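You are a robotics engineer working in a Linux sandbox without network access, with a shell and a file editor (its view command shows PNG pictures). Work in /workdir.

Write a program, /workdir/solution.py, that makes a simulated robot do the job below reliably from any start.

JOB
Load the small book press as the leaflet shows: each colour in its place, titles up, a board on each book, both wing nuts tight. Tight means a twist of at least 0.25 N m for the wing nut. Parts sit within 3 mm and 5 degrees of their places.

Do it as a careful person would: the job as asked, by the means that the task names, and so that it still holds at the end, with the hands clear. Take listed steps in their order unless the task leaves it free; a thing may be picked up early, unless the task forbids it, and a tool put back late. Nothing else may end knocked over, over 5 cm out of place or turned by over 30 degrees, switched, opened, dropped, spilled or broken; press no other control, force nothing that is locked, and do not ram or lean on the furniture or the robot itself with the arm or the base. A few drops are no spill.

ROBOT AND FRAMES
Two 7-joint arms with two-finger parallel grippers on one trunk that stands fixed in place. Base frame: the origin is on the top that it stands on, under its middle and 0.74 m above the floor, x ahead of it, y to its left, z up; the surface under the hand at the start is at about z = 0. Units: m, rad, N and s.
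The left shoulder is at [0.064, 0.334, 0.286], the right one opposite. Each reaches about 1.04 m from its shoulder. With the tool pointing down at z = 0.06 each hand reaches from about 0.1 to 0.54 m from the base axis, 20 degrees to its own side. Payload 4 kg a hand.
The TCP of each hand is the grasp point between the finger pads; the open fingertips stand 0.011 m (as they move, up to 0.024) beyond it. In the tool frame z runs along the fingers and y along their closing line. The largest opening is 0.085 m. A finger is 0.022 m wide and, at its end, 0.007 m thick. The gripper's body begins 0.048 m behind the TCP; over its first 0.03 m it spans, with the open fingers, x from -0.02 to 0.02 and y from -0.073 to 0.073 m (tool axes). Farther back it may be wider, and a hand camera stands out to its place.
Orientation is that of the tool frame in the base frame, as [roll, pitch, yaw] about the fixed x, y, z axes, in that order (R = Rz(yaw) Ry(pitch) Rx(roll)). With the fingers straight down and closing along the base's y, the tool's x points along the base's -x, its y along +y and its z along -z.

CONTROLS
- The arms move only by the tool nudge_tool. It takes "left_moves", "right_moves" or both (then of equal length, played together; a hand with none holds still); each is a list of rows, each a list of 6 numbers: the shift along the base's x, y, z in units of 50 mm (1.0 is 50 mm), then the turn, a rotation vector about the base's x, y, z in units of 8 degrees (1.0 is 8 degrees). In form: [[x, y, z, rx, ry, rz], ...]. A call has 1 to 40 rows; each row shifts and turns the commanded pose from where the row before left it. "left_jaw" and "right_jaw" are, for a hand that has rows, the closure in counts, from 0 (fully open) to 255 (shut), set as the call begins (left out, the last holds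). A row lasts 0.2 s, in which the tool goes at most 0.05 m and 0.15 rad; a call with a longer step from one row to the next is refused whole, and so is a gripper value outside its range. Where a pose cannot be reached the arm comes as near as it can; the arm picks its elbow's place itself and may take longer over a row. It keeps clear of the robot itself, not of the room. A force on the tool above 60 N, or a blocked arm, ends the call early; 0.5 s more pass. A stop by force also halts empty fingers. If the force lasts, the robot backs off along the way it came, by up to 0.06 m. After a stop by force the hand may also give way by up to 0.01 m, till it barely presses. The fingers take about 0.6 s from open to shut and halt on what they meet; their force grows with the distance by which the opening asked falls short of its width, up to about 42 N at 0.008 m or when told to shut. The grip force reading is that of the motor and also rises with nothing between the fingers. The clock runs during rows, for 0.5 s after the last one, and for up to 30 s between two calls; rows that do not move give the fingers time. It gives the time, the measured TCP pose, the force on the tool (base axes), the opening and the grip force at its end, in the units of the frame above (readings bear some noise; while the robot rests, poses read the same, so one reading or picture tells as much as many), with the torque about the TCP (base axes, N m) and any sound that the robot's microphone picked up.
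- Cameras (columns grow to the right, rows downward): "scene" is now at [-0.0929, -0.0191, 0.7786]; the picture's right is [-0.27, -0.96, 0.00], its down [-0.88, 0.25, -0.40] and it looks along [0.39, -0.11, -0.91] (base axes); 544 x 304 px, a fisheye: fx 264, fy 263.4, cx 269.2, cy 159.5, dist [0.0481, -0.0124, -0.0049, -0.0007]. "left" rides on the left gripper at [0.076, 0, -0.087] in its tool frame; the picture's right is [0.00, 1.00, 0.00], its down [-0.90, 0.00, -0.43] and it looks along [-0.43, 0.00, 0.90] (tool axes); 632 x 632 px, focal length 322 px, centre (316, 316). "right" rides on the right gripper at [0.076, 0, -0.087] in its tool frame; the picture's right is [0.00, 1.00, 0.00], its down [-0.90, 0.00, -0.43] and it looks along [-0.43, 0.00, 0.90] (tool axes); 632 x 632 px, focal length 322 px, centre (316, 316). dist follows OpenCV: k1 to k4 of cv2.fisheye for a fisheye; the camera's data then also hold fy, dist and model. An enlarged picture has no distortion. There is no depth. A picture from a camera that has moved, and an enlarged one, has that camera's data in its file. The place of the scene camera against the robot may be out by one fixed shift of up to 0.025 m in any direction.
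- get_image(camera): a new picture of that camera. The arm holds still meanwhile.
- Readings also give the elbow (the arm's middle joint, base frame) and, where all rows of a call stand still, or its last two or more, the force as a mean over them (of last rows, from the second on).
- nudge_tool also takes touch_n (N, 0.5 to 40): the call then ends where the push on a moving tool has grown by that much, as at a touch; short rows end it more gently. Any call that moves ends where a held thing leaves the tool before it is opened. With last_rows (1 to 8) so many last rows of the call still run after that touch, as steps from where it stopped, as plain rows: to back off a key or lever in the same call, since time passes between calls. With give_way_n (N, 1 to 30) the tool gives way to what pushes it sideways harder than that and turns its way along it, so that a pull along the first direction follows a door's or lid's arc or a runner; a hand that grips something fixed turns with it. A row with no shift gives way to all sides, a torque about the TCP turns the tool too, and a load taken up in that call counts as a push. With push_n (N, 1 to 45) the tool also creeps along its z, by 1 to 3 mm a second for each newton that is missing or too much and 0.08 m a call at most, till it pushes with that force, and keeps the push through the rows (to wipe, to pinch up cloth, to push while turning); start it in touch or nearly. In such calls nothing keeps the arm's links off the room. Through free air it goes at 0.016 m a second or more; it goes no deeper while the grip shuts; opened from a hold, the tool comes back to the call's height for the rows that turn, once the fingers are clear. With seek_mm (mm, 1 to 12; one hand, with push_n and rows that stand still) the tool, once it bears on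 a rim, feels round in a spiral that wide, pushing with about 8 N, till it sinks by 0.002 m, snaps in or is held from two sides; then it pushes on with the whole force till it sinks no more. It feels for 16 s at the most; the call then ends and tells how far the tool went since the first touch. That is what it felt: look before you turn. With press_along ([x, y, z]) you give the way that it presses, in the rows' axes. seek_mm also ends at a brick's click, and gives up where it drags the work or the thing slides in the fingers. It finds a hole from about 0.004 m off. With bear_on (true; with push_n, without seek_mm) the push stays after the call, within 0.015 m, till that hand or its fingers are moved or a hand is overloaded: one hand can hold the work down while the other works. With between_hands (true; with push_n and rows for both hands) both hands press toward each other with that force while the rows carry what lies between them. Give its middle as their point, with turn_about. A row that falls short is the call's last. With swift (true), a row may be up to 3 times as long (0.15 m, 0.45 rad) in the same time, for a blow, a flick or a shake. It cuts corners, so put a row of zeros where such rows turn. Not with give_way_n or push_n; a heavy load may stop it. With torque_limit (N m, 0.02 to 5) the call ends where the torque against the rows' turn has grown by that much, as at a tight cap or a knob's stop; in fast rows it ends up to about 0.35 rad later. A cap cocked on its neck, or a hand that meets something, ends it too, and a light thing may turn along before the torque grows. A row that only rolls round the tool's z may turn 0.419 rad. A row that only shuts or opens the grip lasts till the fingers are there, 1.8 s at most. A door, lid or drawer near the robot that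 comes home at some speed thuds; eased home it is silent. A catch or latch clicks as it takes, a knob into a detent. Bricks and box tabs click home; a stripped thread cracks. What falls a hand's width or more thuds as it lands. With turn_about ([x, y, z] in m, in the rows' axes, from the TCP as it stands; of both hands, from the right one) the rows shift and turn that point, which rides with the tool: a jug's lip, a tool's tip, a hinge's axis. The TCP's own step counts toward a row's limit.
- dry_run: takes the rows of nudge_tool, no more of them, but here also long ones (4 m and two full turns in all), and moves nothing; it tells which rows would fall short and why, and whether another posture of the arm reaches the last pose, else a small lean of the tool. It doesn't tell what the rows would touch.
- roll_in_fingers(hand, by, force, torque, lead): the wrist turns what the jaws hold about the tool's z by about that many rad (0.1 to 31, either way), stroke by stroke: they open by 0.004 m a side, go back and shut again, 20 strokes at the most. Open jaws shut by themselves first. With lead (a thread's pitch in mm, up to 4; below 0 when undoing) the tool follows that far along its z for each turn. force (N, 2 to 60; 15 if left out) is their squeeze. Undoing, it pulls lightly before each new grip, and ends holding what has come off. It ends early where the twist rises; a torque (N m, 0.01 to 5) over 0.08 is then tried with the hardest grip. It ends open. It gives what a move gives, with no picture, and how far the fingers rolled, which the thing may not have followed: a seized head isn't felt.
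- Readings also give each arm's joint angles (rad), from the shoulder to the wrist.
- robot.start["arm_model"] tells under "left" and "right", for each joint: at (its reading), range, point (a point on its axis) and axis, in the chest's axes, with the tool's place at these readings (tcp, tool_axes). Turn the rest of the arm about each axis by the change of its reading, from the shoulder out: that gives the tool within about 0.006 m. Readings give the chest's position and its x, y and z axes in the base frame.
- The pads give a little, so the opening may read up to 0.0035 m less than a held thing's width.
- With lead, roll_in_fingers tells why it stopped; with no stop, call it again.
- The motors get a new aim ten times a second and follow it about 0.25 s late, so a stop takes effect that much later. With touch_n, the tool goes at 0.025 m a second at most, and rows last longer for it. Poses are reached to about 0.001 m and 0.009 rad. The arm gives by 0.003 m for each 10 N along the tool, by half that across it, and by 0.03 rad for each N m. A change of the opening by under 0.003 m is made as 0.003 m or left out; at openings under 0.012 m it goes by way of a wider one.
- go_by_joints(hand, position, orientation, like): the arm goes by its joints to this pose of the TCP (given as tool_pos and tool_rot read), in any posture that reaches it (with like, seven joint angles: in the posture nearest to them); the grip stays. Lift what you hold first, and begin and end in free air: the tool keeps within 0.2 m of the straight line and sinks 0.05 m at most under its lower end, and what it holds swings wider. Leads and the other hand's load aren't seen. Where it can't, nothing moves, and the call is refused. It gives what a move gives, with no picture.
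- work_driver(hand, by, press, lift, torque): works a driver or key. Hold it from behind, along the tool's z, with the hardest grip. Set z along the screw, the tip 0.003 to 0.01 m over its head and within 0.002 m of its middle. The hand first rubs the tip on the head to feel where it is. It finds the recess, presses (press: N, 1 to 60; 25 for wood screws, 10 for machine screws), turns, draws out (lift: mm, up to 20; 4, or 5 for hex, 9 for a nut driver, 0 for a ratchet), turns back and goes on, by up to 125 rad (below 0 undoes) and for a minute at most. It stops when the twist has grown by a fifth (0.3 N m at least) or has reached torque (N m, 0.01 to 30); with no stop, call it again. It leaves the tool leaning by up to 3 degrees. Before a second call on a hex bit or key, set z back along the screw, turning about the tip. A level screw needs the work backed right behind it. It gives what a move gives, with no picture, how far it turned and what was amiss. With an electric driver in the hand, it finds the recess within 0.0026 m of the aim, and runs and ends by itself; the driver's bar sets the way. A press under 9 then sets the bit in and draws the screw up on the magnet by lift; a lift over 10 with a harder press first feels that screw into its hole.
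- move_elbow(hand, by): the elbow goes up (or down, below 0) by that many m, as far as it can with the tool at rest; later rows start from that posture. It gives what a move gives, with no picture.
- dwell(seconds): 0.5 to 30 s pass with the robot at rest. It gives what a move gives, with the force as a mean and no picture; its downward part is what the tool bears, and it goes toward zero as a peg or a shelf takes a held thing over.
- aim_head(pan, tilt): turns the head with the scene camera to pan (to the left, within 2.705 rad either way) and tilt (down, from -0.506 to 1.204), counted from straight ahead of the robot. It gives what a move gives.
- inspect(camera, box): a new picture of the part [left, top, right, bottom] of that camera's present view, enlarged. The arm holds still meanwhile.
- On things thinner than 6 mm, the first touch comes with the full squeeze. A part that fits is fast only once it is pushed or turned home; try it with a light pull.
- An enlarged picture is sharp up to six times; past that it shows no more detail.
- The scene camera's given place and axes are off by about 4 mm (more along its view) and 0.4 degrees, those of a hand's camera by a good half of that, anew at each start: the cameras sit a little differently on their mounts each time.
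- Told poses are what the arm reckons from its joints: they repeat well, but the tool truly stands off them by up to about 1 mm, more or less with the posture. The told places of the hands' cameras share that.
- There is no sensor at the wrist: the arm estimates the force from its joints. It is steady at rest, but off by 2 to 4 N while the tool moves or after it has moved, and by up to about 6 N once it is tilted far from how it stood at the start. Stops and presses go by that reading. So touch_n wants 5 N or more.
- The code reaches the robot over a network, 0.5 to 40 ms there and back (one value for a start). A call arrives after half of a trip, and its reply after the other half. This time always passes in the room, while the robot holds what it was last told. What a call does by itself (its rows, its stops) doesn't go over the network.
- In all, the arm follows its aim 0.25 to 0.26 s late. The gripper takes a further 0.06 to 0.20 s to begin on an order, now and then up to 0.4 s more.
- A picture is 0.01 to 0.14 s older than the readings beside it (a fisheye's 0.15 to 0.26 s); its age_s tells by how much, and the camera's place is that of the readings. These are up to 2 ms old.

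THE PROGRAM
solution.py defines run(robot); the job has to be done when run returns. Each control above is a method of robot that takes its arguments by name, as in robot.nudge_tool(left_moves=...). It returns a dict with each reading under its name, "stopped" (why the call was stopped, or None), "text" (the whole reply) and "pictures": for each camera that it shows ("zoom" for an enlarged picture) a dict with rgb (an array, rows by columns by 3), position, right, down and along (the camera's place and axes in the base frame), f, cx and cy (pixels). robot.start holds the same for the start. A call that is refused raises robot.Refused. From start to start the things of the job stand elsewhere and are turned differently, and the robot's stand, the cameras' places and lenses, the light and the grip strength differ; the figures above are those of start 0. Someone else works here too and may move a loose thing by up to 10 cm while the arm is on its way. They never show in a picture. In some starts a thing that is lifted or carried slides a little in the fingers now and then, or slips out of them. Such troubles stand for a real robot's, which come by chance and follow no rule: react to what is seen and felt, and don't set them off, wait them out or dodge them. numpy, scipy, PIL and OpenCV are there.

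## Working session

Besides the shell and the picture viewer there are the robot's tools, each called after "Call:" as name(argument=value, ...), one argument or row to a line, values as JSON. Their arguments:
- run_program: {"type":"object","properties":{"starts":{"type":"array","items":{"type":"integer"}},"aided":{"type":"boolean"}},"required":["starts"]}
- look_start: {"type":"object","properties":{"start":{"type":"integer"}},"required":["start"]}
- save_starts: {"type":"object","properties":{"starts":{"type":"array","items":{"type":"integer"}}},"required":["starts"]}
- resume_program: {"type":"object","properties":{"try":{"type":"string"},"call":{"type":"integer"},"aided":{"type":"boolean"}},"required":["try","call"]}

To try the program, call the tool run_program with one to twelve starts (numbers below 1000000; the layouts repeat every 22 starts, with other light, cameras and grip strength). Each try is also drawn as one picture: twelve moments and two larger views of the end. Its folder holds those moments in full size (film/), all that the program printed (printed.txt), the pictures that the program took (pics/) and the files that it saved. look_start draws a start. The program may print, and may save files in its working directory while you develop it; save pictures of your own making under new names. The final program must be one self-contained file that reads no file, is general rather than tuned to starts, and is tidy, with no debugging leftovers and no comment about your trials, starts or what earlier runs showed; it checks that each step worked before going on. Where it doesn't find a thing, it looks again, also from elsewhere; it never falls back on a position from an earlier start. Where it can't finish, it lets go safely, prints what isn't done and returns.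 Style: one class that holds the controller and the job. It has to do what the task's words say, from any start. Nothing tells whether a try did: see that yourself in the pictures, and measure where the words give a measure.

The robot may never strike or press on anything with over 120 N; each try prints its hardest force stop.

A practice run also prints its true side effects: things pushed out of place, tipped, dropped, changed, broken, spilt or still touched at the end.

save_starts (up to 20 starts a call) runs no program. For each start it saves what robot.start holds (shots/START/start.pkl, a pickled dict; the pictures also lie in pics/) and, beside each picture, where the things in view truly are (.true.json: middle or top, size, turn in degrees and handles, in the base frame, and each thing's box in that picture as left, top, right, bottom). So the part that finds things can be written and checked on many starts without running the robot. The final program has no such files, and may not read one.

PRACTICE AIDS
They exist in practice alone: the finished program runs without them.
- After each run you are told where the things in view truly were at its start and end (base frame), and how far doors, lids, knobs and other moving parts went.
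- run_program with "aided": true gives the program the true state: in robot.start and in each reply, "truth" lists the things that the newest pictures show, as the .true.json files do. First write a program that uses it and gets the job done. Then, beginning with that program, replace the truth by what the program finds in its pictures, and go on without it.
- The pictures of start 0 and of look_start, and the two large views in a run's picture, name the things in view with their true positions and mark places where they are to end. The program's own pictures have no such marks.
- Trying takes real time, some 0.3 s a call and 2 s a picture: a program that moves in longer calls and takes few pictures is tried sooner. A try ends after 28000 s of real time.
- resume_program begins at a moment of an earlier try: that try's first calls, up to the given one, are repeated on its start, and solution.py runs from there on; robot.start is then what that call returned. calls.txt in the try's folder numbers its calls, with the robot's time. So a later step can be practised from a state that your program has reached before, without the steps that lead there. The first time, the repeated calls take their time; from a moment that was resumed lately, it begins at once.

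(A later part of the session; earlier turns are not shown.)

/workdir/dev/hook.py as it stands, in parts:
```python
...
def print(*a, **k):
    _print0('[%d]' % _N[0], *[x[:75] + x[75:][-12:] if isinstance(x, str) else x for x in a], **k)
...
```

```bash
cd /workdir && sed -n 421,820p src/e_job.py
```

```text
        found = measure([view], part.name, part.pose, [0.005, 0.005, 0.001, 0.007, 0.007, 0.1])
        if found.support < least:
            self.loose, self.missed = without(self.loose, part), self.missed + [part]
            raise Failed(f"the {part.name} is not where it was seen")
        change = inv(part.pose) @ found.pose
        part.pose = level(found.pose) if tilt_of(found.pose) < 1.5 * DEG else found.pose
        return change

    def take(self, plan):
        """Grips a part and tells where it is in the tool's frame, or nothing if it needs a new plan."""
        hand, part, grip = plan.hand, plan.part, plan.grip
        opening = min(grip.width + 10 * MM, OPEN)
        self.errand = errand_of(hand, part.name, opening, grip.width)
        self.blocked.append(part.pose @ grip.pose)  # unless the hand gets there
        self.travel(hand, raised(self.blocked[-1], LOOK_HEIGHT), opening)
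        self.blocked.pop()
        if angle_of(self.confirm(hand, part, CERTAIN)) > 12 * DEG:
            self.errand = None
            return None
        goal = part.pose @ grip.pose
        self.move(hand, raised(goal, LOOK_HEIGHT))
        short = self.lower(hand, goal, 4 * MM)
        if np.linalg.norm(self.confirm(hand, part, SURE)[:3, 3]) > 4 * MM:
            raise Failed(f"the {part.name} has shifted")
        if short > 1.5 * MM:  # a finger stands on something, such as a tray's rim
            growth = fingertip(grip.width) - fingertip(opening)
            if short + growth > size_of(part.name)[2] - TIP_RISE[kind_of(part.name)] - 2.5 * MM:
                self.blocked.append(goal)
                raise Failed(f"the fingers met something beside the {part.name}")
            self.move(hand, raised(self.tool(hand), growth))
        self.jaws(hand, grip.width - 10 * MM)
        self.loose = without(self.loose, part)
        if not self.holds(hand, grip.width):
            raise Failed(f"the {part.name} is not in the fingers")
        self.errand.origin = self.tool(hand)
        held = inv(self.tool(hand)) @ part.pose
        return frame(y=-middle_of(part.name, held)[1]) @ held

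    def in_hand(self, hand, view, name, held):
        """Measures where a held part is in the tool's frame; it may have slid or swung."""
        tool, closing = self.tool(hand), np.abs(held[1, :2])
        freedom = np.r_[0.005 - 0.002 * closing, 0.002, 0.012 + 0.04 * closing, {"nut": 0.1, "collar": 1e-6}.get(name, 0.03)]
        model = cover_model if name in BOOKS else MODELS[name]
        found = fit([view], tool @ held, model, freedom, 3 * MM)
        if found.support < FULL:
            pivot = frame(z=fingertip(self.width(hand)) - 3 * MM)
            slips = [pivot @ screw([0, 0, slide], [0, swing, 0]) @ inv(pivot)
                     for slide, swing in product((0, 4 * MM), (0, -0.12, 0.12, -0.25, 0.25))]
            starts = [slip @ held for slip in slips] + [held @ frame(y=y * MM) for y in (-5, 5) if name in BOOKS]
            other = max((fit([view], tool @ start, model, freedom) for start in starts), key=lambda each: each.support)
            found = other if other.support > min(found.support + 0.15, FULL) else found
        if found.support < SURE:
            raise Failed(f"the {name} does not show in the fingers")
        hide(view, box_of(found.pose, size_of(name)))
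        return inv(tool) @ found.pose

    def put_down(self, hand, goal):
        """Lays what a hand holds on the table or in a tray, and draws the fingers out along their length."""
        self.travel(hand, raised(goal, 0.05))
        self.lower(hand, raised(goal, -3 * MM), 2 * MM)
        self.errand.origin = None
        self.jaws(hand, self.errand.opening)
        self.move(hand, self.aim[hand] @ frame(z=-0.025), stride=5 * MM)

    def free_spots(self, hand, part, rests):
        """Poses in which a part could be laid down, with their costs."""
        spots = [spot for spot, room in self.spots if np.all(room[:2] > size_of(part.name)[:2] - 5 * MM)
                 and all(apart(spot, each.pose) > 0.035 for each in without(self.loose, part))]
        spots.sort(key=lambda spot: apart(spot, part.pose))
        for spot, rest, yaw in product(spots[:3], rests, range(0, 360, 30)):
            pose = level(spot) @ frame(yaw=yaw * DEG) @ resting(part.name, *rest)
            outward = pose[:2, 3] - SHOULDER[:2] * [1, HANDS[hand]]
            facing_arm = abs(pose[:2, 2] @ outward) / np.linalg.norm(outward)
            changed = apart(pose, part.pose) > 0.02 or angle_of(inv(pose) @ part.pose) > 20 * DEG
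            if changed and self.beyond(box_of(pose, size_of(part.name))).max() < 0.042:
                yield pose, 3 * apart(spot, part.pose) + 0.5 * (yaw % 180 != 0) + 2 * facing_arm

    def rearrange(self, part):
        """Moves a part to a free spot and lays it right side up, or as near to that as the wrist can
        turn it in one go. Tells whether there was a way."""
        flat = [(0, 0)] + [(180, 0)] * (kind_of(part.name) not in ("book", "nut"))
        choices = [flat]
        for lean in (35, 45, 90):
            turns = [(lean, 0), (-lean, 0)] + [(0, lean), (0, -lean)] * (kind_of(part.name) in SLABS)
            if tilt_of(part.pose) > (lean + 15) * DEG:
                choices.append([(roll + over, pitch) for roll, pitch in turns for over, _ in flat])
        for rests, hand in product(choices, self.hands_for(part.pose[:2, 3])):
            if plan := self.plan(hand, part, list(self.free_spots(hand, part, rests)), exact=False):
                if (held := self.take(plan)) is not None:
                    self.put_down(hand, plan.goal @ inv(held))
                return True
        return False

    def make_way(self, part):
        """Does something about a part that cannot be loaded as it lies, or about what is in its way."""
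        size = size_of(part.name)
        near = [each for each in without(self.loose, part)
                if gaps(part.pose, size, cloud(each.pose, size_of(each.name))).min() < 0.04]
        near.sort(key=lambda each: apart(each.pose, part.pose))
        if not any(self.rearrange(each) for each in [part] + near):
            self.blocked = []
            raise Failed(f"there is no way to grip the {part.name}")

    # ------------------------------------------------------------ putting it in its place

    def stack(self, hand, name, held, place):
        """Lays a book or a board on its stack."""
        self.travel(hand, overhead(self.press[hand] @ place @ inv(held)))
        view = self.look(hand)
        held = self.in_hand(hand, view, name, held)
        target = self.see_press(hand, [view]) @ place
        if crowding(target @ inv(held), self.errand.width, floor_of(name, target) - 2 * MM, self.obstacles(hand)) >= NO_WAY:
            raise Failed(f"the {name} has slid too far in the fingers")
        self.descend(hand, raised(target @ inv(held), 6 * MM))
        view = past_fence(self.look(hand, box_of(self.tool(hand) @ held, size_of(name))), self.press[hand])
        held = self.in_hand(hand, view, name, held)
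        goal = target @ inv(held)
        self.move(hand, raised(goal, 3 * MM))
        for tries_left in (3, 2, 1, 0):
            self.lower(hand, raised(self.aim[hand], goal[2, 3] - self.tool(hand)[2, 3] - 1.5 * MM))
            miss = (self.tool(hand) @ held - target)[:3, 3]
            if np.hypot(*miss[:2]) < 0.8 * MM or not tries_left:
                break
            self.nudge(hand, [[0, 0, 3.5 * MM, 0, 0, 0], [*-0.8 * miss[:2], 0, 0, 0, 0], [0] * 6])
        if miss[2] > 2.5 * MM or not self.holds(hand, self.errand.width):
            raise Failed(f"the {name} did not come down on its stack")

    def sight_post(self, hand, name, held, top):
        """Holds a part beside the posts, and measures it and the tip of a post in one picture."""
        aside = frame(0, 0.035, -0.012) if name == "beam" else frame(-0.04, 0, -0.012)
        self.travel(hand, self.press[hand] @ top @ inv(held) @ aside)
        press, side = self.press[hand], np.sign(top[0, 3])
        if name == "beam":
            view = self.look(hand)
            held = self.in_hand(hand, view, name, held)
            press = self.see_press(hand, [view])
            side = np.sign(carry(inv(press), view.camera[:3, 3])[0])
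        tip, part = press @ frame(side * POST_X, 0, POST_TOP - 0.015), box_of(self.tool(hand) @ held, size_of(name))
        if name == "beam":
            view = self.look(hand, box_of(tip, np.array([0.06, 0.06, 0.015])))
            hide(view, part)
        else:
            view = self.look(hand, np.vstack([box_of(tip, np.full(3, 0.015)), part]))
            held = self.in_hand(hand, view, name, held)
        found = fit([view], press, lambda eye: join(post_strokes(eye, side * POST_X, POST_TOP - 14 * MM)),
                    [0.003, 0.003, 0.0004, 1e-6, 1e-6, 1e-6], 2.5 * MM)
        if found.support < 0.4:
            raise Failed("the post is not where it was")
        return found.pose, held

    def thread(self, hand, name, held, place):
        """Lowers the beam, a collar or a nut over the posts as far as it slides; tells where it then is."""
        top = raised(place, POST_TOP - place[2, 3])
        for _ in range(3):
            press, held = self.sight_post(hand, name, held, top)
            goal = press @ top @ inv(held)
            self.move(hand, raised(goal, 8 * MM))
            holes = carry(held, [[side * POST_X * (name == "beam"), 0, 0] for side in (-1, 1)])
            self.settle(hand, raised(goal, 3 * MM), holes, 0.4 * MM)
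            if self.lower(hand, raised(goal, -5.5 * MM)) < 2 * MM:
                break
        else:
            raise Failed(f"the {name} does not go over the post")
        if name == "nut":
            depth = 11 * MM - self.lower(hand, raised(goal, -11 * MM), force=6)
            return raised(press @ top, -depth)
        goal = press @ place @ inv(held)
        self.lower(hand, raised(goal, 3 * MM), 3 * MM, 10)
        if self.lower(hand, raised(goal, -2 * MM)) > 8 * MM or not self.holds(hand, self.errand.width):
            raise Failed(f"the {name} did not come down to its place")
        return press @ place

    def press_home(self, hand):
        """Presses the beam onto both stacks with shut fingers, since it may hang tilted on the posts."""
        name, place = self.loaded[-1]
        top, heading = self.press[hand] @ place @ frame(z=size_of(name)[2]), yaw_of(self.aim[hand])
        self.jaws(hand, 0)
        for side in (-1, 1):
            goal = frame(*carry(top, [side * 55 * MM, 0, fingertip(0)]), heading) @ DOWN
            self.move(hand, raised(goal, 0.04))
            self.lower(hand, raised(goal, 12 * MM), 5 * MM)
            high = self.lower(hand, raised(goal, -2.5 * MM), force=25) - 2.5 * MM
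            self.move(hand, raised(goal, 0.04))
            if high > 3 * MM:
                self.todo.insert(0, self.loaded.pop())
                self.loose.append(SimpleNamespace(name=name, pose=self.press[hand] @ place))
                raise Failed("the beam does not lie on both stacks")
        self.travel(hand, overhead(self.aim[hand]), self.errand.opening)

    def review(self, hand, views, entries):
        """Measures loaded parts; one that does not lie in its place is to be done again."""
        press = self.see_press(hand, views)
        views = [past_fence(view, press) for view in views]
        for entry in entries:
            name, place = entry
            part = measure(views, name, press @ place, [0.005, 0.005, 0.001, 0.005, 0.005, 0.1])
            error = inv(press @ place) @ part.pose
            tolerance = (min(1.4 + 0.4 * self.tries[len(self.loaded) - 1], 2.6) if kind_of(name) in SLABS else 4) * MM
            if part.support < SURE or np.hypot(*error[:2, 3]) > tolerance or angle_of(error) > 3.5 * DEG:
                if len(views) == 1:
                    return self.review(hand, self.orbit_press(hand), entries)
                self.loaded, self.todo = without(self.loaded, entry), [entry] + self.todo
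                if part.support > CERTAIN:
                    self.loose.append(part)
                else:
                    self.hunt(name, part.pose[:2, 3])

    def orbit_press(self, hand):
        return self.orbit(hand, self.press[hand][:2, 3], box_of(self.press[hand], np.r_[BASE[:2], POST_TOP]))

    def load(self, name, place):
        """Takes a part to its place, or else does what has to be done before it can be."""
        parts = self.locate(name)
        plans = (self.plan(hand, part, [(self.press[hand] @ place @ turned(name, *turn), 0) for turn in ALIKE[kind_of(name)]], True)
                 for part in parts for hand in self.hands_for(part.pose[:2, 3]))
        plan = next(filter(None, plans), None)
        if plan is None:
            self.make_way(parts[0])
            return
        if (held := self.take(plan)) is None:
            return
        hand, placed = plan.hand, inv(self.press[plan.hand]) @ plan.goal
        if kind_of(name) in SLABS:
            self.stack(hand, name, held, placed)
        else:
            pose = self.thread(hand, name, held, placed)
        self.errand.origin = None
        self.loaded.append(self.todo.pop(0))
        if name == "nut":
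            self.run_down(hand, pose, 7 * np.pi)
        else:
            self.release(hand, plan.grip.width + 8 * MM)
            if name == "beam":
                self.press_home(hand)
            self.review(hand, [self.look(hand, box_of(self.press[hand], BASE))], self.loaded[-1:])
        self.errand = None

    # ------------------------------------------------------------ the wing nuts

    def see_nut(self, hand, entry):
        """The pose of a nut on its post. Its height shows in where the post's tip stands in its bore."""
        seat = self.press[hand] @ entry[1]
        self.travel(hand, pointing_down(hand, [*seat[:2, 3], CARRY_HEIGHT + 0.01], 0.7), PAST_WINGS)
        view = self.look(hand, box_of(seat, np.array([0.052, 0.052, 0.03])))
        nut = nut_on_post(view, seat)
        if nut is None:
            self.loaded, self.todo = without(self.loaded, entry), [entry]
            raise Failed("a wing nut is not on its post")
        return nut

    def reach_nut(self, hand, nut):
        """Brings the open fingers down to both sides of a nut's hub."""
        self.errand = errand_of(hand, None, PAST_WINGS)
        self.jaws(hand, PAST_WINGS)
        grip = min((nut @ frame(z=TIP_RISE["nut"] + fingertip(2 * HUB_RADIUS), yaw=yaw) @ DOWN for yaw in (0, np.pi)),
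                   key=lambda grip: abs(wrist_roll(hand, grip) - 0.8))
        self.descend(hand, grip)
        self.settle(hand, grip, np.zeros((1, 3)), 0.4 * MM)

    def grip_nut(self, hand):
        self.jaws(hand, 0)
        if not self.holds(hand, 2 * HUB_RADIUS):
            raise Failed("the wing nut is not in the fingers")

    def run_down(self, hand, nut, angle):
        """Turns a nut by its hub, stroke by stroke, through an angle or until it resists."""
        self.reach_nut(hand, nut)
        free = True
        while angle > 0.05 and free:
            if self.roll(hand) < -1.2:
                self.spin(hand, -np.pi, 0.4)
            self.grip_nut(hand)
            stroke_angle = min(angle, self.roll(hand) + np.pi / 2)
            self.nudge(hand, [[0, 0, -THREAD_PITCH * stroke_angle / (2 * np.pi), 0, 0, 0]])
            free = self.spin(hand, stroke_angle, 0.2, torque_limit=TWIST_AIM)
            self.jaws(hand, PAST_WINGS)
            angle -= stroke_angle
        self.move(hand, overhead(self.aim[hand]), stride=0.02)

    def pull_tight(self, hand, nut):
        """Turns a nut in short steps until it resists hard, and tells the twist that it then holds.
        The fingers may slip round the hub until they bear on the wings."""
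        self.reach_nut(hand, nut)
        idle = self.torque(hand, [0.03, -0.03] * 3)  # the reading is off anew after each move
        self.grip_nut(hand)
        angle = 0.0
        while (twist := self.torque(hand) - idle) < TWIST_AIM and angle < 1.8:
            step = 0.06 if twist < TWIST_AIM / 2 else 0.03
            self.spin(hand, step, step)
            angle += step
        twist = self.torque(hand, [0] * 3) - idle
        self.jaws(hand, PAST_WINGS)
        self.move(hand, overhead(self.aim[hand]), stride=0.02)
        return twist

    def tighten(self):
        """Runs both nuts down to just over their collars, then tightens them by turns so that the beam stays level."""
        nuts = self.loaded[-2:]
        hand = min(HANDS, key=lambda hand: max(abs(np.linalg.norm(from_shoulder(hand, self.press[hand] @ place @ DOWN)) - 0.45)
                                               for _, place in nuts))
        tight_in_a_row = 0
        for visit in range(20):
            self.make_room(hand)
            entry = nuts[visit % 2]
            nut = self.see_nut(hand, entry)
            gap = nut[2, 3] - (self.press[hand] @ entry[1])[2, 3]
            if gap > (1.5 if visit > 5 else 0.6) * MM:
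                self.run_down(hand, nut, gap / THREAD_PITCH * 2 * np.pi)
                tight_in_a_row = 0
            else:
                tight_in_a_row = tight_in_a_row + 1 if self.pull_tight(hand, nut) > TWIST_TIGHT else 0
            if tight_in_a_row == 3:
                self.tight, self.errand = True, None
                return
        raise Failed("the wing nuts do not come tight")

    # ------------------------------------------------------------ the whole job

    def prepare(self):
        self.find_press()
        for hand in HANDS:
            self.calibrate(hand)
        self.survey(dict(self.todo))
        grouped = [part.pose for part in self.loose if sum(apart(part.pose, each.pose) < 0.13 for each in self.loose) > 1]
        points = np.array(grouped + [self.berth(hand) for hand in HANDS])[:, :2, 3]
        self.area = points.min(0), points.max(0)
        self.loose = list(filter(self.believable, self.loose))
        self.spots = [(part.pose, size_of(part.name)) for part in self.loose]
        for hand in HANDS:
            if tray := [box_of(*spot) for spot in self.spots if self.hands_for(spot[0][:2, 3])[0] == hand]:
                low, high = np.min(tray, (0, 1)), np.max(tray, (0, 1))
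                self.spots.append((frame(*(low + high)[:2] / 2, TRAY_FLOOR), high - low + 0.03))

    def let_go(self):
        """Puts back what a hand still holds, and draws the hand up; tells where a part may be now."""
        hand, origin = self.errand.hand, self.errand.origin
        if origin is not None and self.holds(hand, self.errand.width):
            self.put_down(hand, origin)
        self.release(hand, self.errand.opening)
        return carry(self.tool(hand), [0, 0, 0.03])

    def recover(self):
        """After a setback or a rearranging: lets go, looks where the part has got to, and checks the press and its load."""
        point = self.let_go()
        errand, self.errand = self.errand, None
        if errand.name and self.missing(errand.name) > 0:
            self.hunt(errand.name, point)
        views = self.orbit_press(errand.hand)
        if self.fit_press(views, self.press[errand.hand]).support < SURE:
            self.find_press()
            views = self.orbit_press(errand.hand)
        self.review(errand.hand, views, [entry for entry in self.loaded[-3:] if self.uppermost(entry)])

    def uppermost(self, entry):
        name, place = entry
        return (kind_of(name) in SLABS and not self.covered(name, self.press["left"] @ place)
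                and not any(over[2, 3] > place[2, 3] and over[0, 3] * place[0, 3] >= 0 for _, over in self.loaded))

    def work(self):
        while not self.tight:
            step = len(self.loaded) if self.spots else "start"
            self.tries[step] += 1
            try:
                if self.errand:
                    self.recover()
                elif not self.spots:
                    self.prepare()
                elif self.todo:
                    self.load(*self.todo[0])
                else:
                    self.tighten()
            except (Failed, self.robot.Refused) as failure:
                print(f"Setback: {failure}.")
                self.tries[step] += 4 * (self.errand is None)
            if self.tries[step] > 24 and not self.tight:
                return

    def run(self):
        self.work()
        try:
            if self.errand:
                self.let_go()
            for hand in self.press:
                self.park(hand)
        except (Failed, self.robot.Refused) as failure:
            print(f"The hands are not parked: {failure}.")
        if self.tight:
            print("The press is loaded and both wing nuts are tight.")
        else:
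            print("Not done: " + "".join(f"load the {name}, " for name, _ in self.todo) + "tighten the wing nuts.")


def run(robot):
    PressLoader(robot).run()
```

```bash
cd /workdir && python - <<'E'
import ast,re
src=open('solution.py').read()
t=ast.parse(src)
names=set()
for n in ast.walk(t):
    if isinstance(n,(ast.FunctionDef,ast.ClassDef)): names.add(n.name)
for n in t.body:
    if isinstance(n,ast.Assign):
        for x in ast.walk(n.targets[0]):
            if isinstance(x,ast.Name): names.add(x.id)
    if isinstance(n,(ast.Import,ast.ImportFrom)):
        for a in n.names: names.add(a.asname or a.name)
for k in sorted(names):
    c=len(re.findall(r'\b'+k+r'\b',src))
    if c<2: print('unused',k)
print(max(len(l) for l in src.splitlines()), sum(len(l)>120 for l in src.splitlines()))
E
ls runs/038_start48 runs | head -120; ls dev
```

```text
unused __init__
139 19
runs:
003_start3
004_start0
005_start22
006_start22
007_start3
007_start7
008_start0
009_start0
010_start0
011_start0
012_start0
013_start0
014_start1
015_start2
015_start5
015_start8
016_start8
017_start8
018_start8
019_start8
020_start8
021_start1
021_start3
021_start4
021_start7
022_start10
022_start3
022_start5
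022_start6
022_start9
023_start5
024_start11
024_start12
024_start13
024_start5
025_start11
025_start14
025_start15
026_start16
026_start17
027_start17
028_start17
029_start17
030_start16
031_start18
031_start19
031_start20
031_start21
032_start24
032_start42
032_start44
033_start18
034_start18
035_start18
036_start17
037_start18
038_start45
038_start46
038_start47
038_start48
038_start49
038_start50
038_start51
038_start52

runs/038_start48:
calls.txt
film
film.png
log.pkl
pics
printed.txt
solution.py
base.py
chaos.py
collect.py
conv.py
dims.py
ed.py
exp.py
exp1.py
exp2.py
exp3.py
hook.py
inhand.pkl
j.py
m.png
m1.png
m2.png
meas.py
mends.pkl
mkres.py
mont.py
o.txt
off.py
rep.py
replay.py
scenes0.png
scenes1.png
stage.py
t1.py
t10.py
t11.py
t12.py
t13.py
t14.py
t15.py
t16.py
t17.py
t18.py
t19.py
t2.py
t20.py
t21.py
t22.py
t3.py
t30.py
t31.py
t32.py
t4.py
t5.py
t6.py
t7.py
t8.py
t9.py
tq.py
xbase.py
```

Call:
run_program(
  starts=[53,54,55,56,57,58],
)

```text
start 53: the program ran to its end; ended at 1397 s after 869 calls; force stops 0; side effects: none; picture: runs/039_start53/film.png
truly, at the start (base frame, m): small book press middle [0.304, -0.16, 0.066], turned 117.0 degrees; miniature book middle [0.37, 0.12, 0.011], turned -88.0 degrees; pressing board middle [0.258, -0.376, 0.009], turned -89.0 degrees; miniature book middle [0.272, 0.202, 0.011], turned -93.0 degrees; pressing board middle [0.262, -0.458, 0.009], turned -86.0 degrees; miniature book middle [0.272, 0.038, 0.011], turned -89.0 degrees; pressing board middle [0.266, -0.54, 0.009], turned -84.0 degrees; miniature book middle [0.37, 0.038, 0.011], turned -88.0 degrees; pressing board middle [0.356, -0.371, 0.009], turned -89.0 degrees; miniature book middle [0.272, 0.12, 0.011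], turned -93.0 degrees; pressing board middle [0.36, -0.453, 0.009], turned -86.0 degrees; miniature book middle [0.37, 0.202, 0.011], turned -89.0 degrees; pressing board middle [0.364, -0.535, 0.009], turned -84.0 degrees; press beam middle [0.443, -0.449, 0.013], turned -87.0 degrees; steel collar middle [0.45, 0.145, 0.009], turned -90.0 degrees; steel collar middle [0.45, 0.095, 0.009], turned -90.0 degrees
truly, at the end (base frame, m): small book press middle [0.304, -0.16, 0.066], turned 117.0 degrees; miniature book middle [0.323, -0.197, 0.029], turned 117.0 degrees; pressing board middle [0.323, -0.198, 0.086], turned -63.0 degrees; pressing board middle [0.285, -0.123, 0.086], turned -63.0 degrees; miniature book middle [0.323, -0.197, 0.052], turned 117.0 degrees; pressing board middle [0.323, -0.198, 0.04], turned -63.0 degrees; miniature book middle [0.285, -0.123, 0.052], turned 117.0 degrees; pressing board middle [0.324, -0.198, 0.063], turned -63.0 degrees; miniature book middle [0.323, -0.198, 0.075], turned 117.0 degrees; pressing board middle [0.286, -0.123, 0.063], turned -63.0 degrees; miniature book middle [0.285, -0.123, 0.075], turned 117.0 degrees; pressing board middle [0.284, -0.123, 0.04], turned -62.0 degrees; press beam middle [0.304, -0.16, 0.1], turned 117.0 degrees; steel collar middle [0.351, -0.25, 0.113], turned -123.0 degrees; wing nut middle [0.351, -0.251, 0.13], turned 176.0 degrees; wing nut middle [0.257, -0.07, 0.129], turned -134.0 degrees
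The press is loaded and both wing nuts are tight.

start 54: the program ran to its end; ended at 1307 s after 849 calls; force stops 0; side effects: none; picture: runs/039_start54/film.png
truly, at the start (base frame, m): small book press middle [0.375, -0.13, 0.066], turned -101.0 degrees; miniature book middle [0.37, 0.17, 0.011], turned -88.0 degrees; pressing board middle [0.256, -0.332, 0.009], turned -95.0 degrees; miniature book middle [0.272, 0.252, 0.011], turned -93.0 degrees; pressing board middle [0.252, -0.414, 0.009], turned -92.0 degrees; miniature book middle [0.272, 0.088, 0.011], turned -89.0 degrees; pressing board middle [0.248, -0.496, 0.009], turned -90.0 degrees; miniature book middle [0.37, 0.088, 0.011], turned -88.0 degrees; pressing board middle [0.353, -0.337, 0.009], turned -95.0 degrees; miniature book middle [0.272, 0.17, 0.011], turned -93.0 degrees; pressing board middle [0.35, -0.419, 0.009], turned -92.0 degrees; miniature book middle [0.37, 0.252, 0.011], turned -89.0 degrees; pressing board middle [0.346, -0.501, 0.009], turned -90.0 degrees; press beam middle [0.432, -0.423, 0.013], turned -93.0 degrees; steel collar middle [0.45, 0.195, 0.009], turned -90.0 degrees; steel collar middle [0.45, 0.145, 0.009], turned -90.0 degrees
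truly, at the end (base frame, m): small book press middle [0.375, -0.131, 0.066], turned -101.0 degrees; miniature book middle [0.384, -0.09, 0.029], turned -101.0 degrees; pressing board middle [0.368, -0.173, 0.063], turned -101.0 degrees; miniature book middle [0.368, -0.173, 0.029], turned -100.0 degrees; pressing board middle [0.384, -0.089, 0.086], turned -101.0 degrees; miniature book middle [0.384, -0.089, 0.052], turned -101.0 degrees; pressing board middle [0.368, -0.173, 0.086], turned -101.0 degrees; miniature book middle [0.369, -0.172, 0.052], turned -101.0 degrees; pressing board middle [0.384, -0.089, 0.04], turned -101.0 degrees; miniature book middle [0.383, -0.089, 0.075], turned -101.0 degrees; pressing board middle [0.383, -0.09, 0.063], turned -101.0 degrees; miniature book middle [0.368, -0.171, 0.075], turned -101.0 degrees; pressing board middle [0.367, -0.173, 0.04], turned -101.0 degrees; press beam middle [0.375, -0.131, 0.1], turned 79.0 degrees; steel collar middle [0.356, -0.231, 0.113], turned -131.0 degrees; steel collar middle [0.394, -0.031, 0.113], turned -101.0 degrees
The press is loaded and both wing nuts are tight.

start 55: the program ran to its end; ended at 1301 s after 754 calls; force stops 0; side effects: none; picture: runs/039_start55/film.png
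truly, at the start (base frame, m): small book press middle [0.339, -0.132, 0.066], turned 28.0 degrees; miniature book middle [0.349, 0.156, 0.011], turned -87.0 degrees; pressing board middle [0.253, -0.31, 0.009], turned -95.0 degrees; miniature book middle [0.25, 0.237, 0.011], turned -92.0 degrees; pressing board middle [0.249, -0.392, 0.009], turned -92.0 degrees; miniature book middle [0.252, 0.073, 0.011], turned -88.0 degrees; pressing board middle [0.245, -0.474, 0.009], turned -90.0 degrees; miniature book middle [0.35, 0.074, 0.011], turned -87.0 degrees; pressing board middle [0.351, -0.315, 0.009], turned -95.0 degrees; miniature book middle [0.251, 0.155, 0.011], turned -92.0 degrees; pressing board middle [0.347, -0.397, 0.009], turned -92.0 degrees; miniature book middle [0.348, 0.238, 0.011], turned -88.0 degrees; pressing board middle [0.343, -0.479, 0.009], turned -90.0 degrees; press beam middle [0.43, -0.401, 0.013], turned -93.0 degrees; steel collar middle [0.429, 0.182, 0.009], turned -89.0 degrees; steel collar middle [0.429, 0.132, 0.009], turned -89.0 degrees
truly, at the end (base frame, m): small book press middle [0.339, -0.132, 0.066], turned 28.0 degrees; miniature book middle [0.302, -0.151, 0.029], turned 27.0 degrees; pressing board middle [0.374, -0.11, 0.086], turned 28.0 degrees; miniature book middle [0.376, -0.112, 0.029], turned 27.0 degrees; pressing board middle [0.302, -0.153, 0.086], turned 29.0 degrees; miniature book middle [0.302, -0.151, 0.052], turned 27.0 degrees; pressing board middle [0.301, -0.151, 0.04], turned 28.0 degrees; miniature book middle [0.377, -0.112, 0.052], turned 27.0 degrees; pressing board middle [0.376, -0.112, 0.04], turned 27.0 degrees; miniature book middle [0.304, -0.151, 0.074], turned 27.0 degrees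; pressing board middle [0.376, -0.113, 0.063], turned 28.0 degrees; miniature book middle [0.377, -0.112, 0.075], turned 27.0 degrees; pressing board middle [0.301, -0.152, 0.063], turned 28.0 degrees; press beam middle [0.34, -0.132, 0.099], turned 28.0 degrees; steel collar middle [0.43, -0.085, 0.113], turned -114.0 degrees; steel collar middle [0.249, -0.179, 0.112], turned -124.0 degrees
Setback: the purple is not where it was seen.
The press is loaded and both wing nuts are tight.

start 56: the program ran to its end; ended at 1350 s after 866 calls; force stops 0; side effects: none; picture: runs/039_start56/film.png
truly, at the start (base frame, m): small book press middle [0.322, -0.137, 0.066], turned -144.0 degrees; miniature book middle [0.352, 0.161, 0.011], turned -89.0 degrees; pressing board middle [0.272, -0.328, 0.009], turned -92.0 degrees; miniature book middle [0.256, 0.245, 0.011], turned -94.0 degrees; pressing board middle [0.272, -0.41, 0.009], turned -89.0 degrees; miniature book middle [0.253, 0.081, 0.011], turned -90.0 degrees; pressing board middle [0.272, -0.492, 0.009], turned -87.0 degrees; miniature book middle [0.351, 0.079, 0.011], turned -89.0 degrees; pressing board middle [0.37, -0.328, 0.009], turned -92.0 degrees; miniature book middle [0.254, 0.163, 0.011], turned -94.0 degrees; pressing board middle [0.37, -0.41, 0.009], turned -89.0 degrees; miniature book middle [0.354, 0.243, 0.011], turned -90.0 degrees; pressing board middle [0.37, -0.492, 0.009], turned -87.0 degrees; press beam middle [0.453, -0.41, 0.013], turned -90.0 degrees; steel collar middle [0.433, 0.184, 0.009], turned -91.0 degrees; steel collar middle [0.432, 0.134, 0.009], turned -91.0 degrees
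truly, at the end (base frame, m): small book press middle [0.321, -0.137, 0.066], turned -144.0 degrees; miniature book middle [0.356, -0.113, 0.029], turned -144.0 degrees; pressing board middle [0.288, -0.162, 0.04], turned 36.0 degrees; pressing board middle [0.288, -0.162, 0.086], turned 36.0 degrees; miniature book middle [0.357, -0.112, 0.052], turned -145.0 degrees; pressing board middle [0.356, -0.113, 0.04], turned 36.0 degrees; miniature book middle [0.289, -0.162, 0.052], turned -145.0 degrees; pressing board middle [0.356, -0.114, 0.063], turned 35.0 degrees; miniature book middle [0.356, -0.113, 0.075], turned -144.0 degrees; pressing board middle [0.288, -0.163, 0.063], turned 36.0 degrees; miniature book middle [0.288, -0.161, 0.075], turned -144.0 degrees; pressing board middle [0.355, -0.114, 0.086], turned 36.0 degrees; press beam middle [0.322, -0.137, 0.099], turned 36.0 degrees; steel collar middle [0.239, -0.197, 0.113], turned -146.0 degrees; steel collar middle [0.404, -0.077, 0.113], turned -116.0 degrees; wing nut middle [0.404, -0.078, 0.129], turned 51.0 degrees
The press is loaded and both wing nuts are tight.

start 57: the program ran to its end; ended at 1512 s after 982 calls; force stops 0; side effects: none; picture: runs/039_start57/film.png
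truly, at the start (base frame, m): small book press middle [0.375, -0.134, 0.066], turned -86.0 degrees; miniature book middle [0.356, 0.157, 0.011], turned -86.0 degrees; pressing board middle [0.26, -0.333, 0.009], turned -96.0 degrees; miniature book middle [0.255, 0.235, 0.011], turned -91.0 degrees; pressing board middle [0.255, -0.415, 0.009], turned -93.0 degrees; miniature book middle [0.261, 0.071, 0.011], turned -87.0 degrees; pressing board middle [0.249, -0.497, 0.009], turned -91.0 degrees; miniature book middle [0.359, 0.075, 0.011], turned -86.0 degrees; pressing board middle [0.358, -0.34, 0.009], turned -96.0 degrees; miniature book middle [0.258, 0.153, 0.011], turned -91.0 degrees; pressing board middle [0.353, -0.421, 0.009], turned -93.0 degrees; miniature book middle [0.353, 0.239, 0.011], turned -87.0 degrees; pressing board middle [0.347, -0.503, 0.009], turned -91.0 degrees; press beam middle [0.435, -0.427, 0.013], turned -94.0 degrees; steel collar middle [0.435, 0.184, 0.009], turned -88.0 degrees; steel collar middle [0.437, 0.134, 0.009], turned -88.0 degrees
truly, at the end (base frame, m): small book press middle [0.374, -0.134, 0.066], turned -86.0 degrees; miniature book middle [0.371, -0.092, 0.029], turned -86.0 degrees; pressing board middle [0.376, -0.175, 0.063], turned -86.0 degrees; miniature book middle [0.376, -0.176, 0.029], turned -87.0 degrees; pressing board middle [0.376, -0.174, 0.086], turned -86.0 degrees; miniature book middle [0.371, -0.092, 0.052], turned -87.0 degrees; pressing board middle [0.372, -0.091, 0.086], turned -86.0 degrees; miniature book middle [0.377, -0.176, 0.052], turned -86.0 degrees; pressing board middle [0.371, -0.091, 0.04], turned -86.0 degrees; miniature book middle [0.371, -0.091, 0.075],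 turned -87.0 degrees; pressing board middle [0.376, -0.175, 0.04], turned -87.0 degrees; miniature book middle [0.376, -0.176, 0.075], turned -86.0 degrees; pressing board middle [0.371, -0.091, 0.063], turned -86.0 degrees; press beam middle [0.373, -0.134, 0.099], turned 93.0 degrees; steel collar middle [0.38, -0.235, 0.113], turned -115.0 degrees; steel collar middle [0.367, -0.032, 0.113], turned -115.0 degrees
Setback: the left hand did not get to its aim (stopped in row 5 (left hand): the held thing left the tool; the commanded pose is now the measured one).
Setback: the right hand did not get to its aim (stopped in row 5 (right hand): the held thing left the tool; the commanded pose is now the measured one).
The press is loaded and both wing nuts are tight.

start 58: the program ran to its end; ended at 1653 s after 1000 calls; force stops 0; side effects: none; picture: runs/039_start58/film.png
truly, at the start (base frame, m): small book press middle [0.311, -0.128, 0.066], turned -30.0 degrees; miniature book middle [0.361, 0.161, 0.011], turned -91.0 degrees; pressing board middle [0.261, -0.322, 0.009], turned -97.0 degrees; miniature book middle [0.267, 0.247, 0.011], turned -96.0 degrees; pressing board middle [0.254, -0.404, 0.009], turned -94.0 degrees; miniature book middle [0.26, 0.084, 0.011], turned -92.0 degrees; pressing board middle [0.247, -0.486, 0.009], turned -92.0 degrees; miniature book middle [0.357, 0.079, 0.011], turned -91.0 degrees; pressing board middle [0.358, -0.33, 0.009], turned -97.0 degrees; miniature book middle [0.263, 0.166, 0.011], turned -96.0 degrees; pressing board middle [0.351, -0.412, 0.009], turned -94.0 degrees; miniature book middle [0.365, 0.243, 0.011], turned -92.0 degrees; pressing board middle [0.345, -0.494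, 0.009], turned -92.0 degrees; press beam middle [0.434, -0.419, 0.013], turned -95.0 degrees; steel collar middle [0.442, 0.183, 0.009], turned -93.0 degrees; steel collar middle [0.44, 0.133, 0.009], turned -93.0 degrees
truly, at the end (base frame, m): small book press middle [0.311, -0.128, 0.066], turned -30.0 degrees; miniature book middle [0.274, -0.107, 0.029], turned -30.0 degrees; pressing board middle [0.274, -0.107, 0.063], turned -30.0 degrees; miniature book middle [0.347, -0.149, 0.029], turned -30.0 degrees; pressing board middle [0.275, -0.107, 0.086], turned -30.0 degrees; miniature book middle [0.275, -0.108, 0.052], turned -30.0 degrees; pressing board middle [0.276, -0.106, 0.04], turned -30.0 degrees; miniature book middle [0.347, -0.149, 0.052], turned -29.0 degrees; pressing board middle [0.348, -0.148, 0.04], turned -30.0 degrees; miniature book middle [0.275, -0.108, 0.075], turned -29.0 degrees; pressing board middle [0.347, -0.148, 0.063], turned -29.0 degrees; miniature book middle [0.348, -0.148, 0.075], turned -29.0 degrees; pressing board middle [0.347, -0.148, 0.086], turned -29.0 degrees; press beam middle [0.311, -0.127, 0.1], turned -30.0 degrees; steel collar middle [0.222, -0.078, 0.113], turned -93.0 degrees; wing nut middle [0.222, -0.077, 0.13], turned -144.0 degrees
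Setback: the left hand did not get to its aim (stopped in row 8 (left hand): the held thing left the tool; the commanded pose is now the measured one).
Setback: the blue has shifted.
Setback: the right hand did not get to its aim (stopped in row 6 (right hand): the held thing left the tool; the commanded pose is now the measured one).
The press is loaded and both wing nuts are tight.
```

View /workdir/runs/039_start55/film.png

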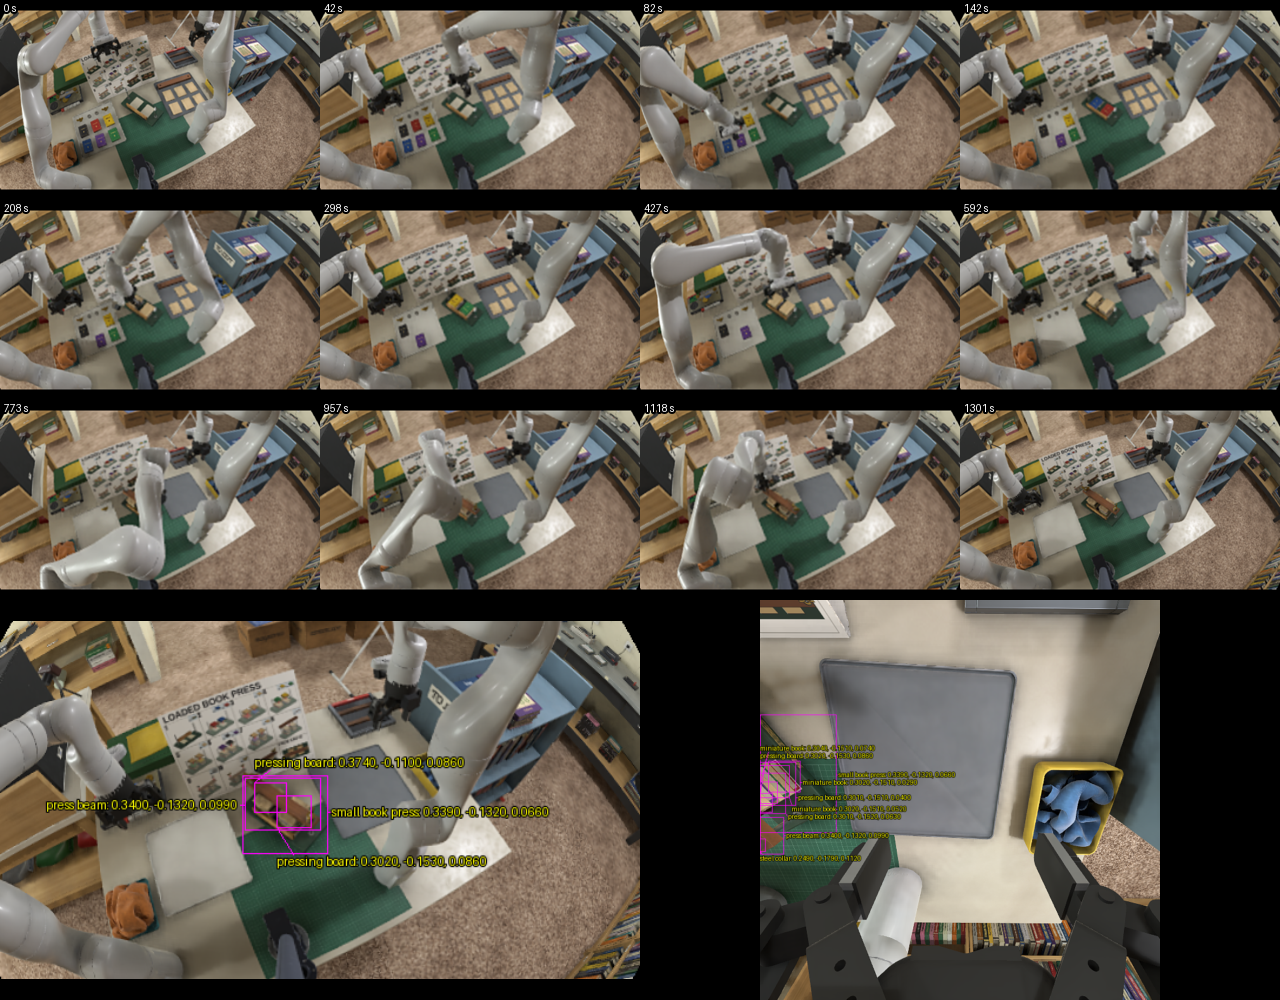

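```bash
cd /workdir && cat runs/039_start55/printed.txt | head; ls runs/039_start55 runs/039_start55/pics | head -30; sed -n 1,5p runs/039_start55/calls.txt | cut -c1-250; cat dev/hook.py; cat dev/mkres.py
```

```text
Setback: the purple is not where it was seen.
The press is loaded and both wing nuts are tight.
runs/039_start55:
calls.txt
film
film.png
pics
printed.txt
solution.py

runs/039_start55/pics:
000_left.json
000_left.png
000_right.json
000_right.png
000_scene.json
000_scene.png
005_left.json
005_left.png
009_zoom.json
009_zoom.png
011_zoom.json
011_zoom.png
014_zoom.json
014_zoom.png
016_zoom.json
016_zoom.png
022_zoom.json
022_zoom.png
024_zoom.json
024_zoom.png
027_zoom.json
1 6.5 s nudge_tool
2 13.1 s nudge_tool
3 13.1 s get_image
4 15.2 s nudge_tool
5 21.7 s nudge_tool


# ================= development hooks (not part of the final program)
import sys as _sys, pickle as _pickle, traceback as _tb, time as _time
_LOG = []; _N = [0]; _FITS = []
class _Spy:
    def __init__(s, robot):
        s._r = robot; s.start = robot.start; s.Refused = robot.Refused
    def __getattr__(s, name):
        f = getattr(s._r, name)
        def call(**a):
            _N[0] += 1
            try:
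                r = f(**a)
            except Exception as e:
                _LOG.append((_N[0], name, a, repr(e))); raise
            keep = {k: v for k, v in r.items() if k != 'pictures'}
            keep['pictures'] = {k: {**v, 'rgb': None} for k, v in (r.get('pictures') or {}).items()}
            _LOG.append((_N[0], name, a, keep))
            if name == 'go_by_joints': _NOTES.append('J%s%d' % (a['hand'][0], _N[0]))
            if r.get('stopped') and 'as much as was asked' not in str(r['stopped']) and 'left the tool' not in r['stopped']: print('  stopped: %s' % r['stopped'][8:90])
            return r
        return call
_fit0 = fit
def fit(views, pose, model, freedom, reach=4 * MM, mount_freedom=None):
    r = _fit0(views, pose, model, freedom, reach, mount_freedom)
    if len(views) == 1:
        v = views[0]; e = find_edges(v, r.pose, model, 0.7 * MM)
        if e is not None:
            _FITS.append(dict(n=_N[0], start=pose, pose=r.pose, support=r.support, doubt=r.doubt, camera=v.camera, f=v.f, centre=v.centre, cast=v.cast,
                              clear=np.packbits(v.clear), uv=pixels(v, carry(inv(v.camera) @ r.pose, e.points)).astype(np.float32),
                              miss=misses(v, r.pose, e)[0].astype(np.float32), weight=e.weight.astype(np.float32), model=model.__qualname__))
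    return r
_SNAP = {}
def _snap(method):
    f = getattr(PressLoader, method)
    def g(self, *a, **k):
        _SNAP[_N[0]] = _pickle.dumps({x: y for x, y in vars(self).items() if x not in ('robot', 'state', 'lens')} | {'lens': {h: {**v, 'rgb': [0] * 632} for h, v in self.lens.items()}})
        _SNAP['at', _N[0]] = method
        return f(self, *a, **k)
    setattr(PressLoader, method, g)
for _m in ('load', 'recover', 'tighten'): _snap(_m)
_HUNTS = []; _hunt0 = PressLoader.hunt
def _hunt(self, name, point):
    _HUNTS.append([_N[0], name, point, _pickle.dumps({x: y for x, y in vars(self).items() if x not in ('robot', 'state', 'lens')})])
    _hunt0(self, name, point); _HUNTS[-1].append(_N[0])
PressLoader.hunt = _hunt
_NOTES = []
def _wrap(method, say):
    f = getattr(PressLoader, method)
    def g(self, *a, **k):
        t = _time.process_time()
        r = f(self, *a, **k)
        say(self, a, r, _time.process_time() - t)
        return r
    setattr(PressLoader, method, g)
_wrap('pull_tight', lambda s, a, r, t: _NOTES.append('T%.2f' % r))
_wrap('see_nut', lambda s, a, r, t: _NOTES.append('g%.1f@%.0f' % (1e3 * (r[2, 3] - (s.press[a[0]] @ a[1][1])[2, 3]), yaw_of(r) / DEG % 180)))
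_wrap('hunt', lambda s, a, r, t: print('hunt', a[0], np.round(a[1][:2], 3), '%.0fs' % t, [(np.round(p.pose[:3, 3], 3).tolist(), round(tilt_of(p.pose) / DEG), round(float(p.support), 2)) for p in s.loose if p.name == a[0]][-1:]))
_wrap('survey', lambda s, a, r, t: print('survey %.0fs' % t, len(s.loose), 'least merit %.2f' % min([getattr(p, 'merit', 1) for p in s.loose] + [1])))
_wrap('rearrange', lambda s, a, r, t: print('rearrange', a[0].name, r))
_measure0 = measure
def measure(views, name, pose, freedom, reach=4 * MM):
    r = _measure0(views, name, pose, freedom, reach)
    if _sys._getframe(1).f_code.co_name == 'review':
        e = inv(pose) @ r.pose
        if np.hypot(*e[:2, 3]) > 0.0013 or r.support < 0.65 or angle_of(e) > 1.5 * DEG: _NOTES.append('%s %.1f,%.1f/%.1f/%.2f' % (name[:3], e[0, 3] * 1e3, e[1, 3] * 1e3, angle_of(e) / DEG, r.support))
    if _sys._getframe(1).f_code.co_name == 'confirm': _MERITS.append((round(float(r.support), 2), name[:3], _N[0]))
    return r
_MERITS = []
_print0 = print
def print(*a, **k):
    _print0('[%d]' % _N[0], *[x[:75] + x[75:][-12:] if isinstance(x, str) else x for x in a], **k)
_run0 = run
def run(robot):
    t = _time.process_time()
    try:
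        _run0(_Spy(robot))
    except Exception:
        _print0(_tb.format_exc()[-1500:])
    _print0(' | '.join(_NOTES), 'least confirms', sorted(_MERITS)[:4])
    _print0('calls', _N[0], 'cpu %.0f' % (_time.process_time() - t))
    _pickle.dump(dict(log=_LOG, snap=_SNAP, fits=_FITS, hunts=_HUNTS, start={k: v for k, v in robot.start.items() if k != 'pictures'},
                      lens={k: {**v, 'rgb': None} for k, v in (robot.start.get('pictures') or {}).items()}), open('log.pkl', 'wb'))
"""mkres.py RUN CALL [exp.py]: solution.py that resumes from the snapshot taken at that call"""
import sys,pickle,glob,base64,zlib,os
run=glob.glob('/workdir/runs/'+sys.argv[1]+'*')[0]
D=pickle.load(open(run+'/log.pkl','rb'))
if len(sys.argv)<3:
    print([(k[1],v) for k,v in D['snap'].items() if isinstance(k,tuple)]); sys.exit()
n=int(sys.argv[2])
src=''.join(open(f).read() for f in sorted(glob.glob('/workdir/src/*.py')))+open('/workdir/dev/hook.py').read()
src+='\nimport base64 as _b, zlib as _z\n_S=%r\n'%base64.b64encode(zlib.compress(D['snap'][n])).decode()
src+='''
def _restore(robot):
    x=PressLoader.__new__(PressLoader); x.robot,x.state=robot,robot.start
    vars(x).update(_pickle.loads(_z.decompress(_b.b64decode(_S)))); _N[0]=%d
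    return x
def _run0(robot):
    _restore(robot).work()
'''%n
if len(sys.argv)>3: src+=open(sys.argv[3]).read()
open('/workdir/solution.py','w').write(src)
```

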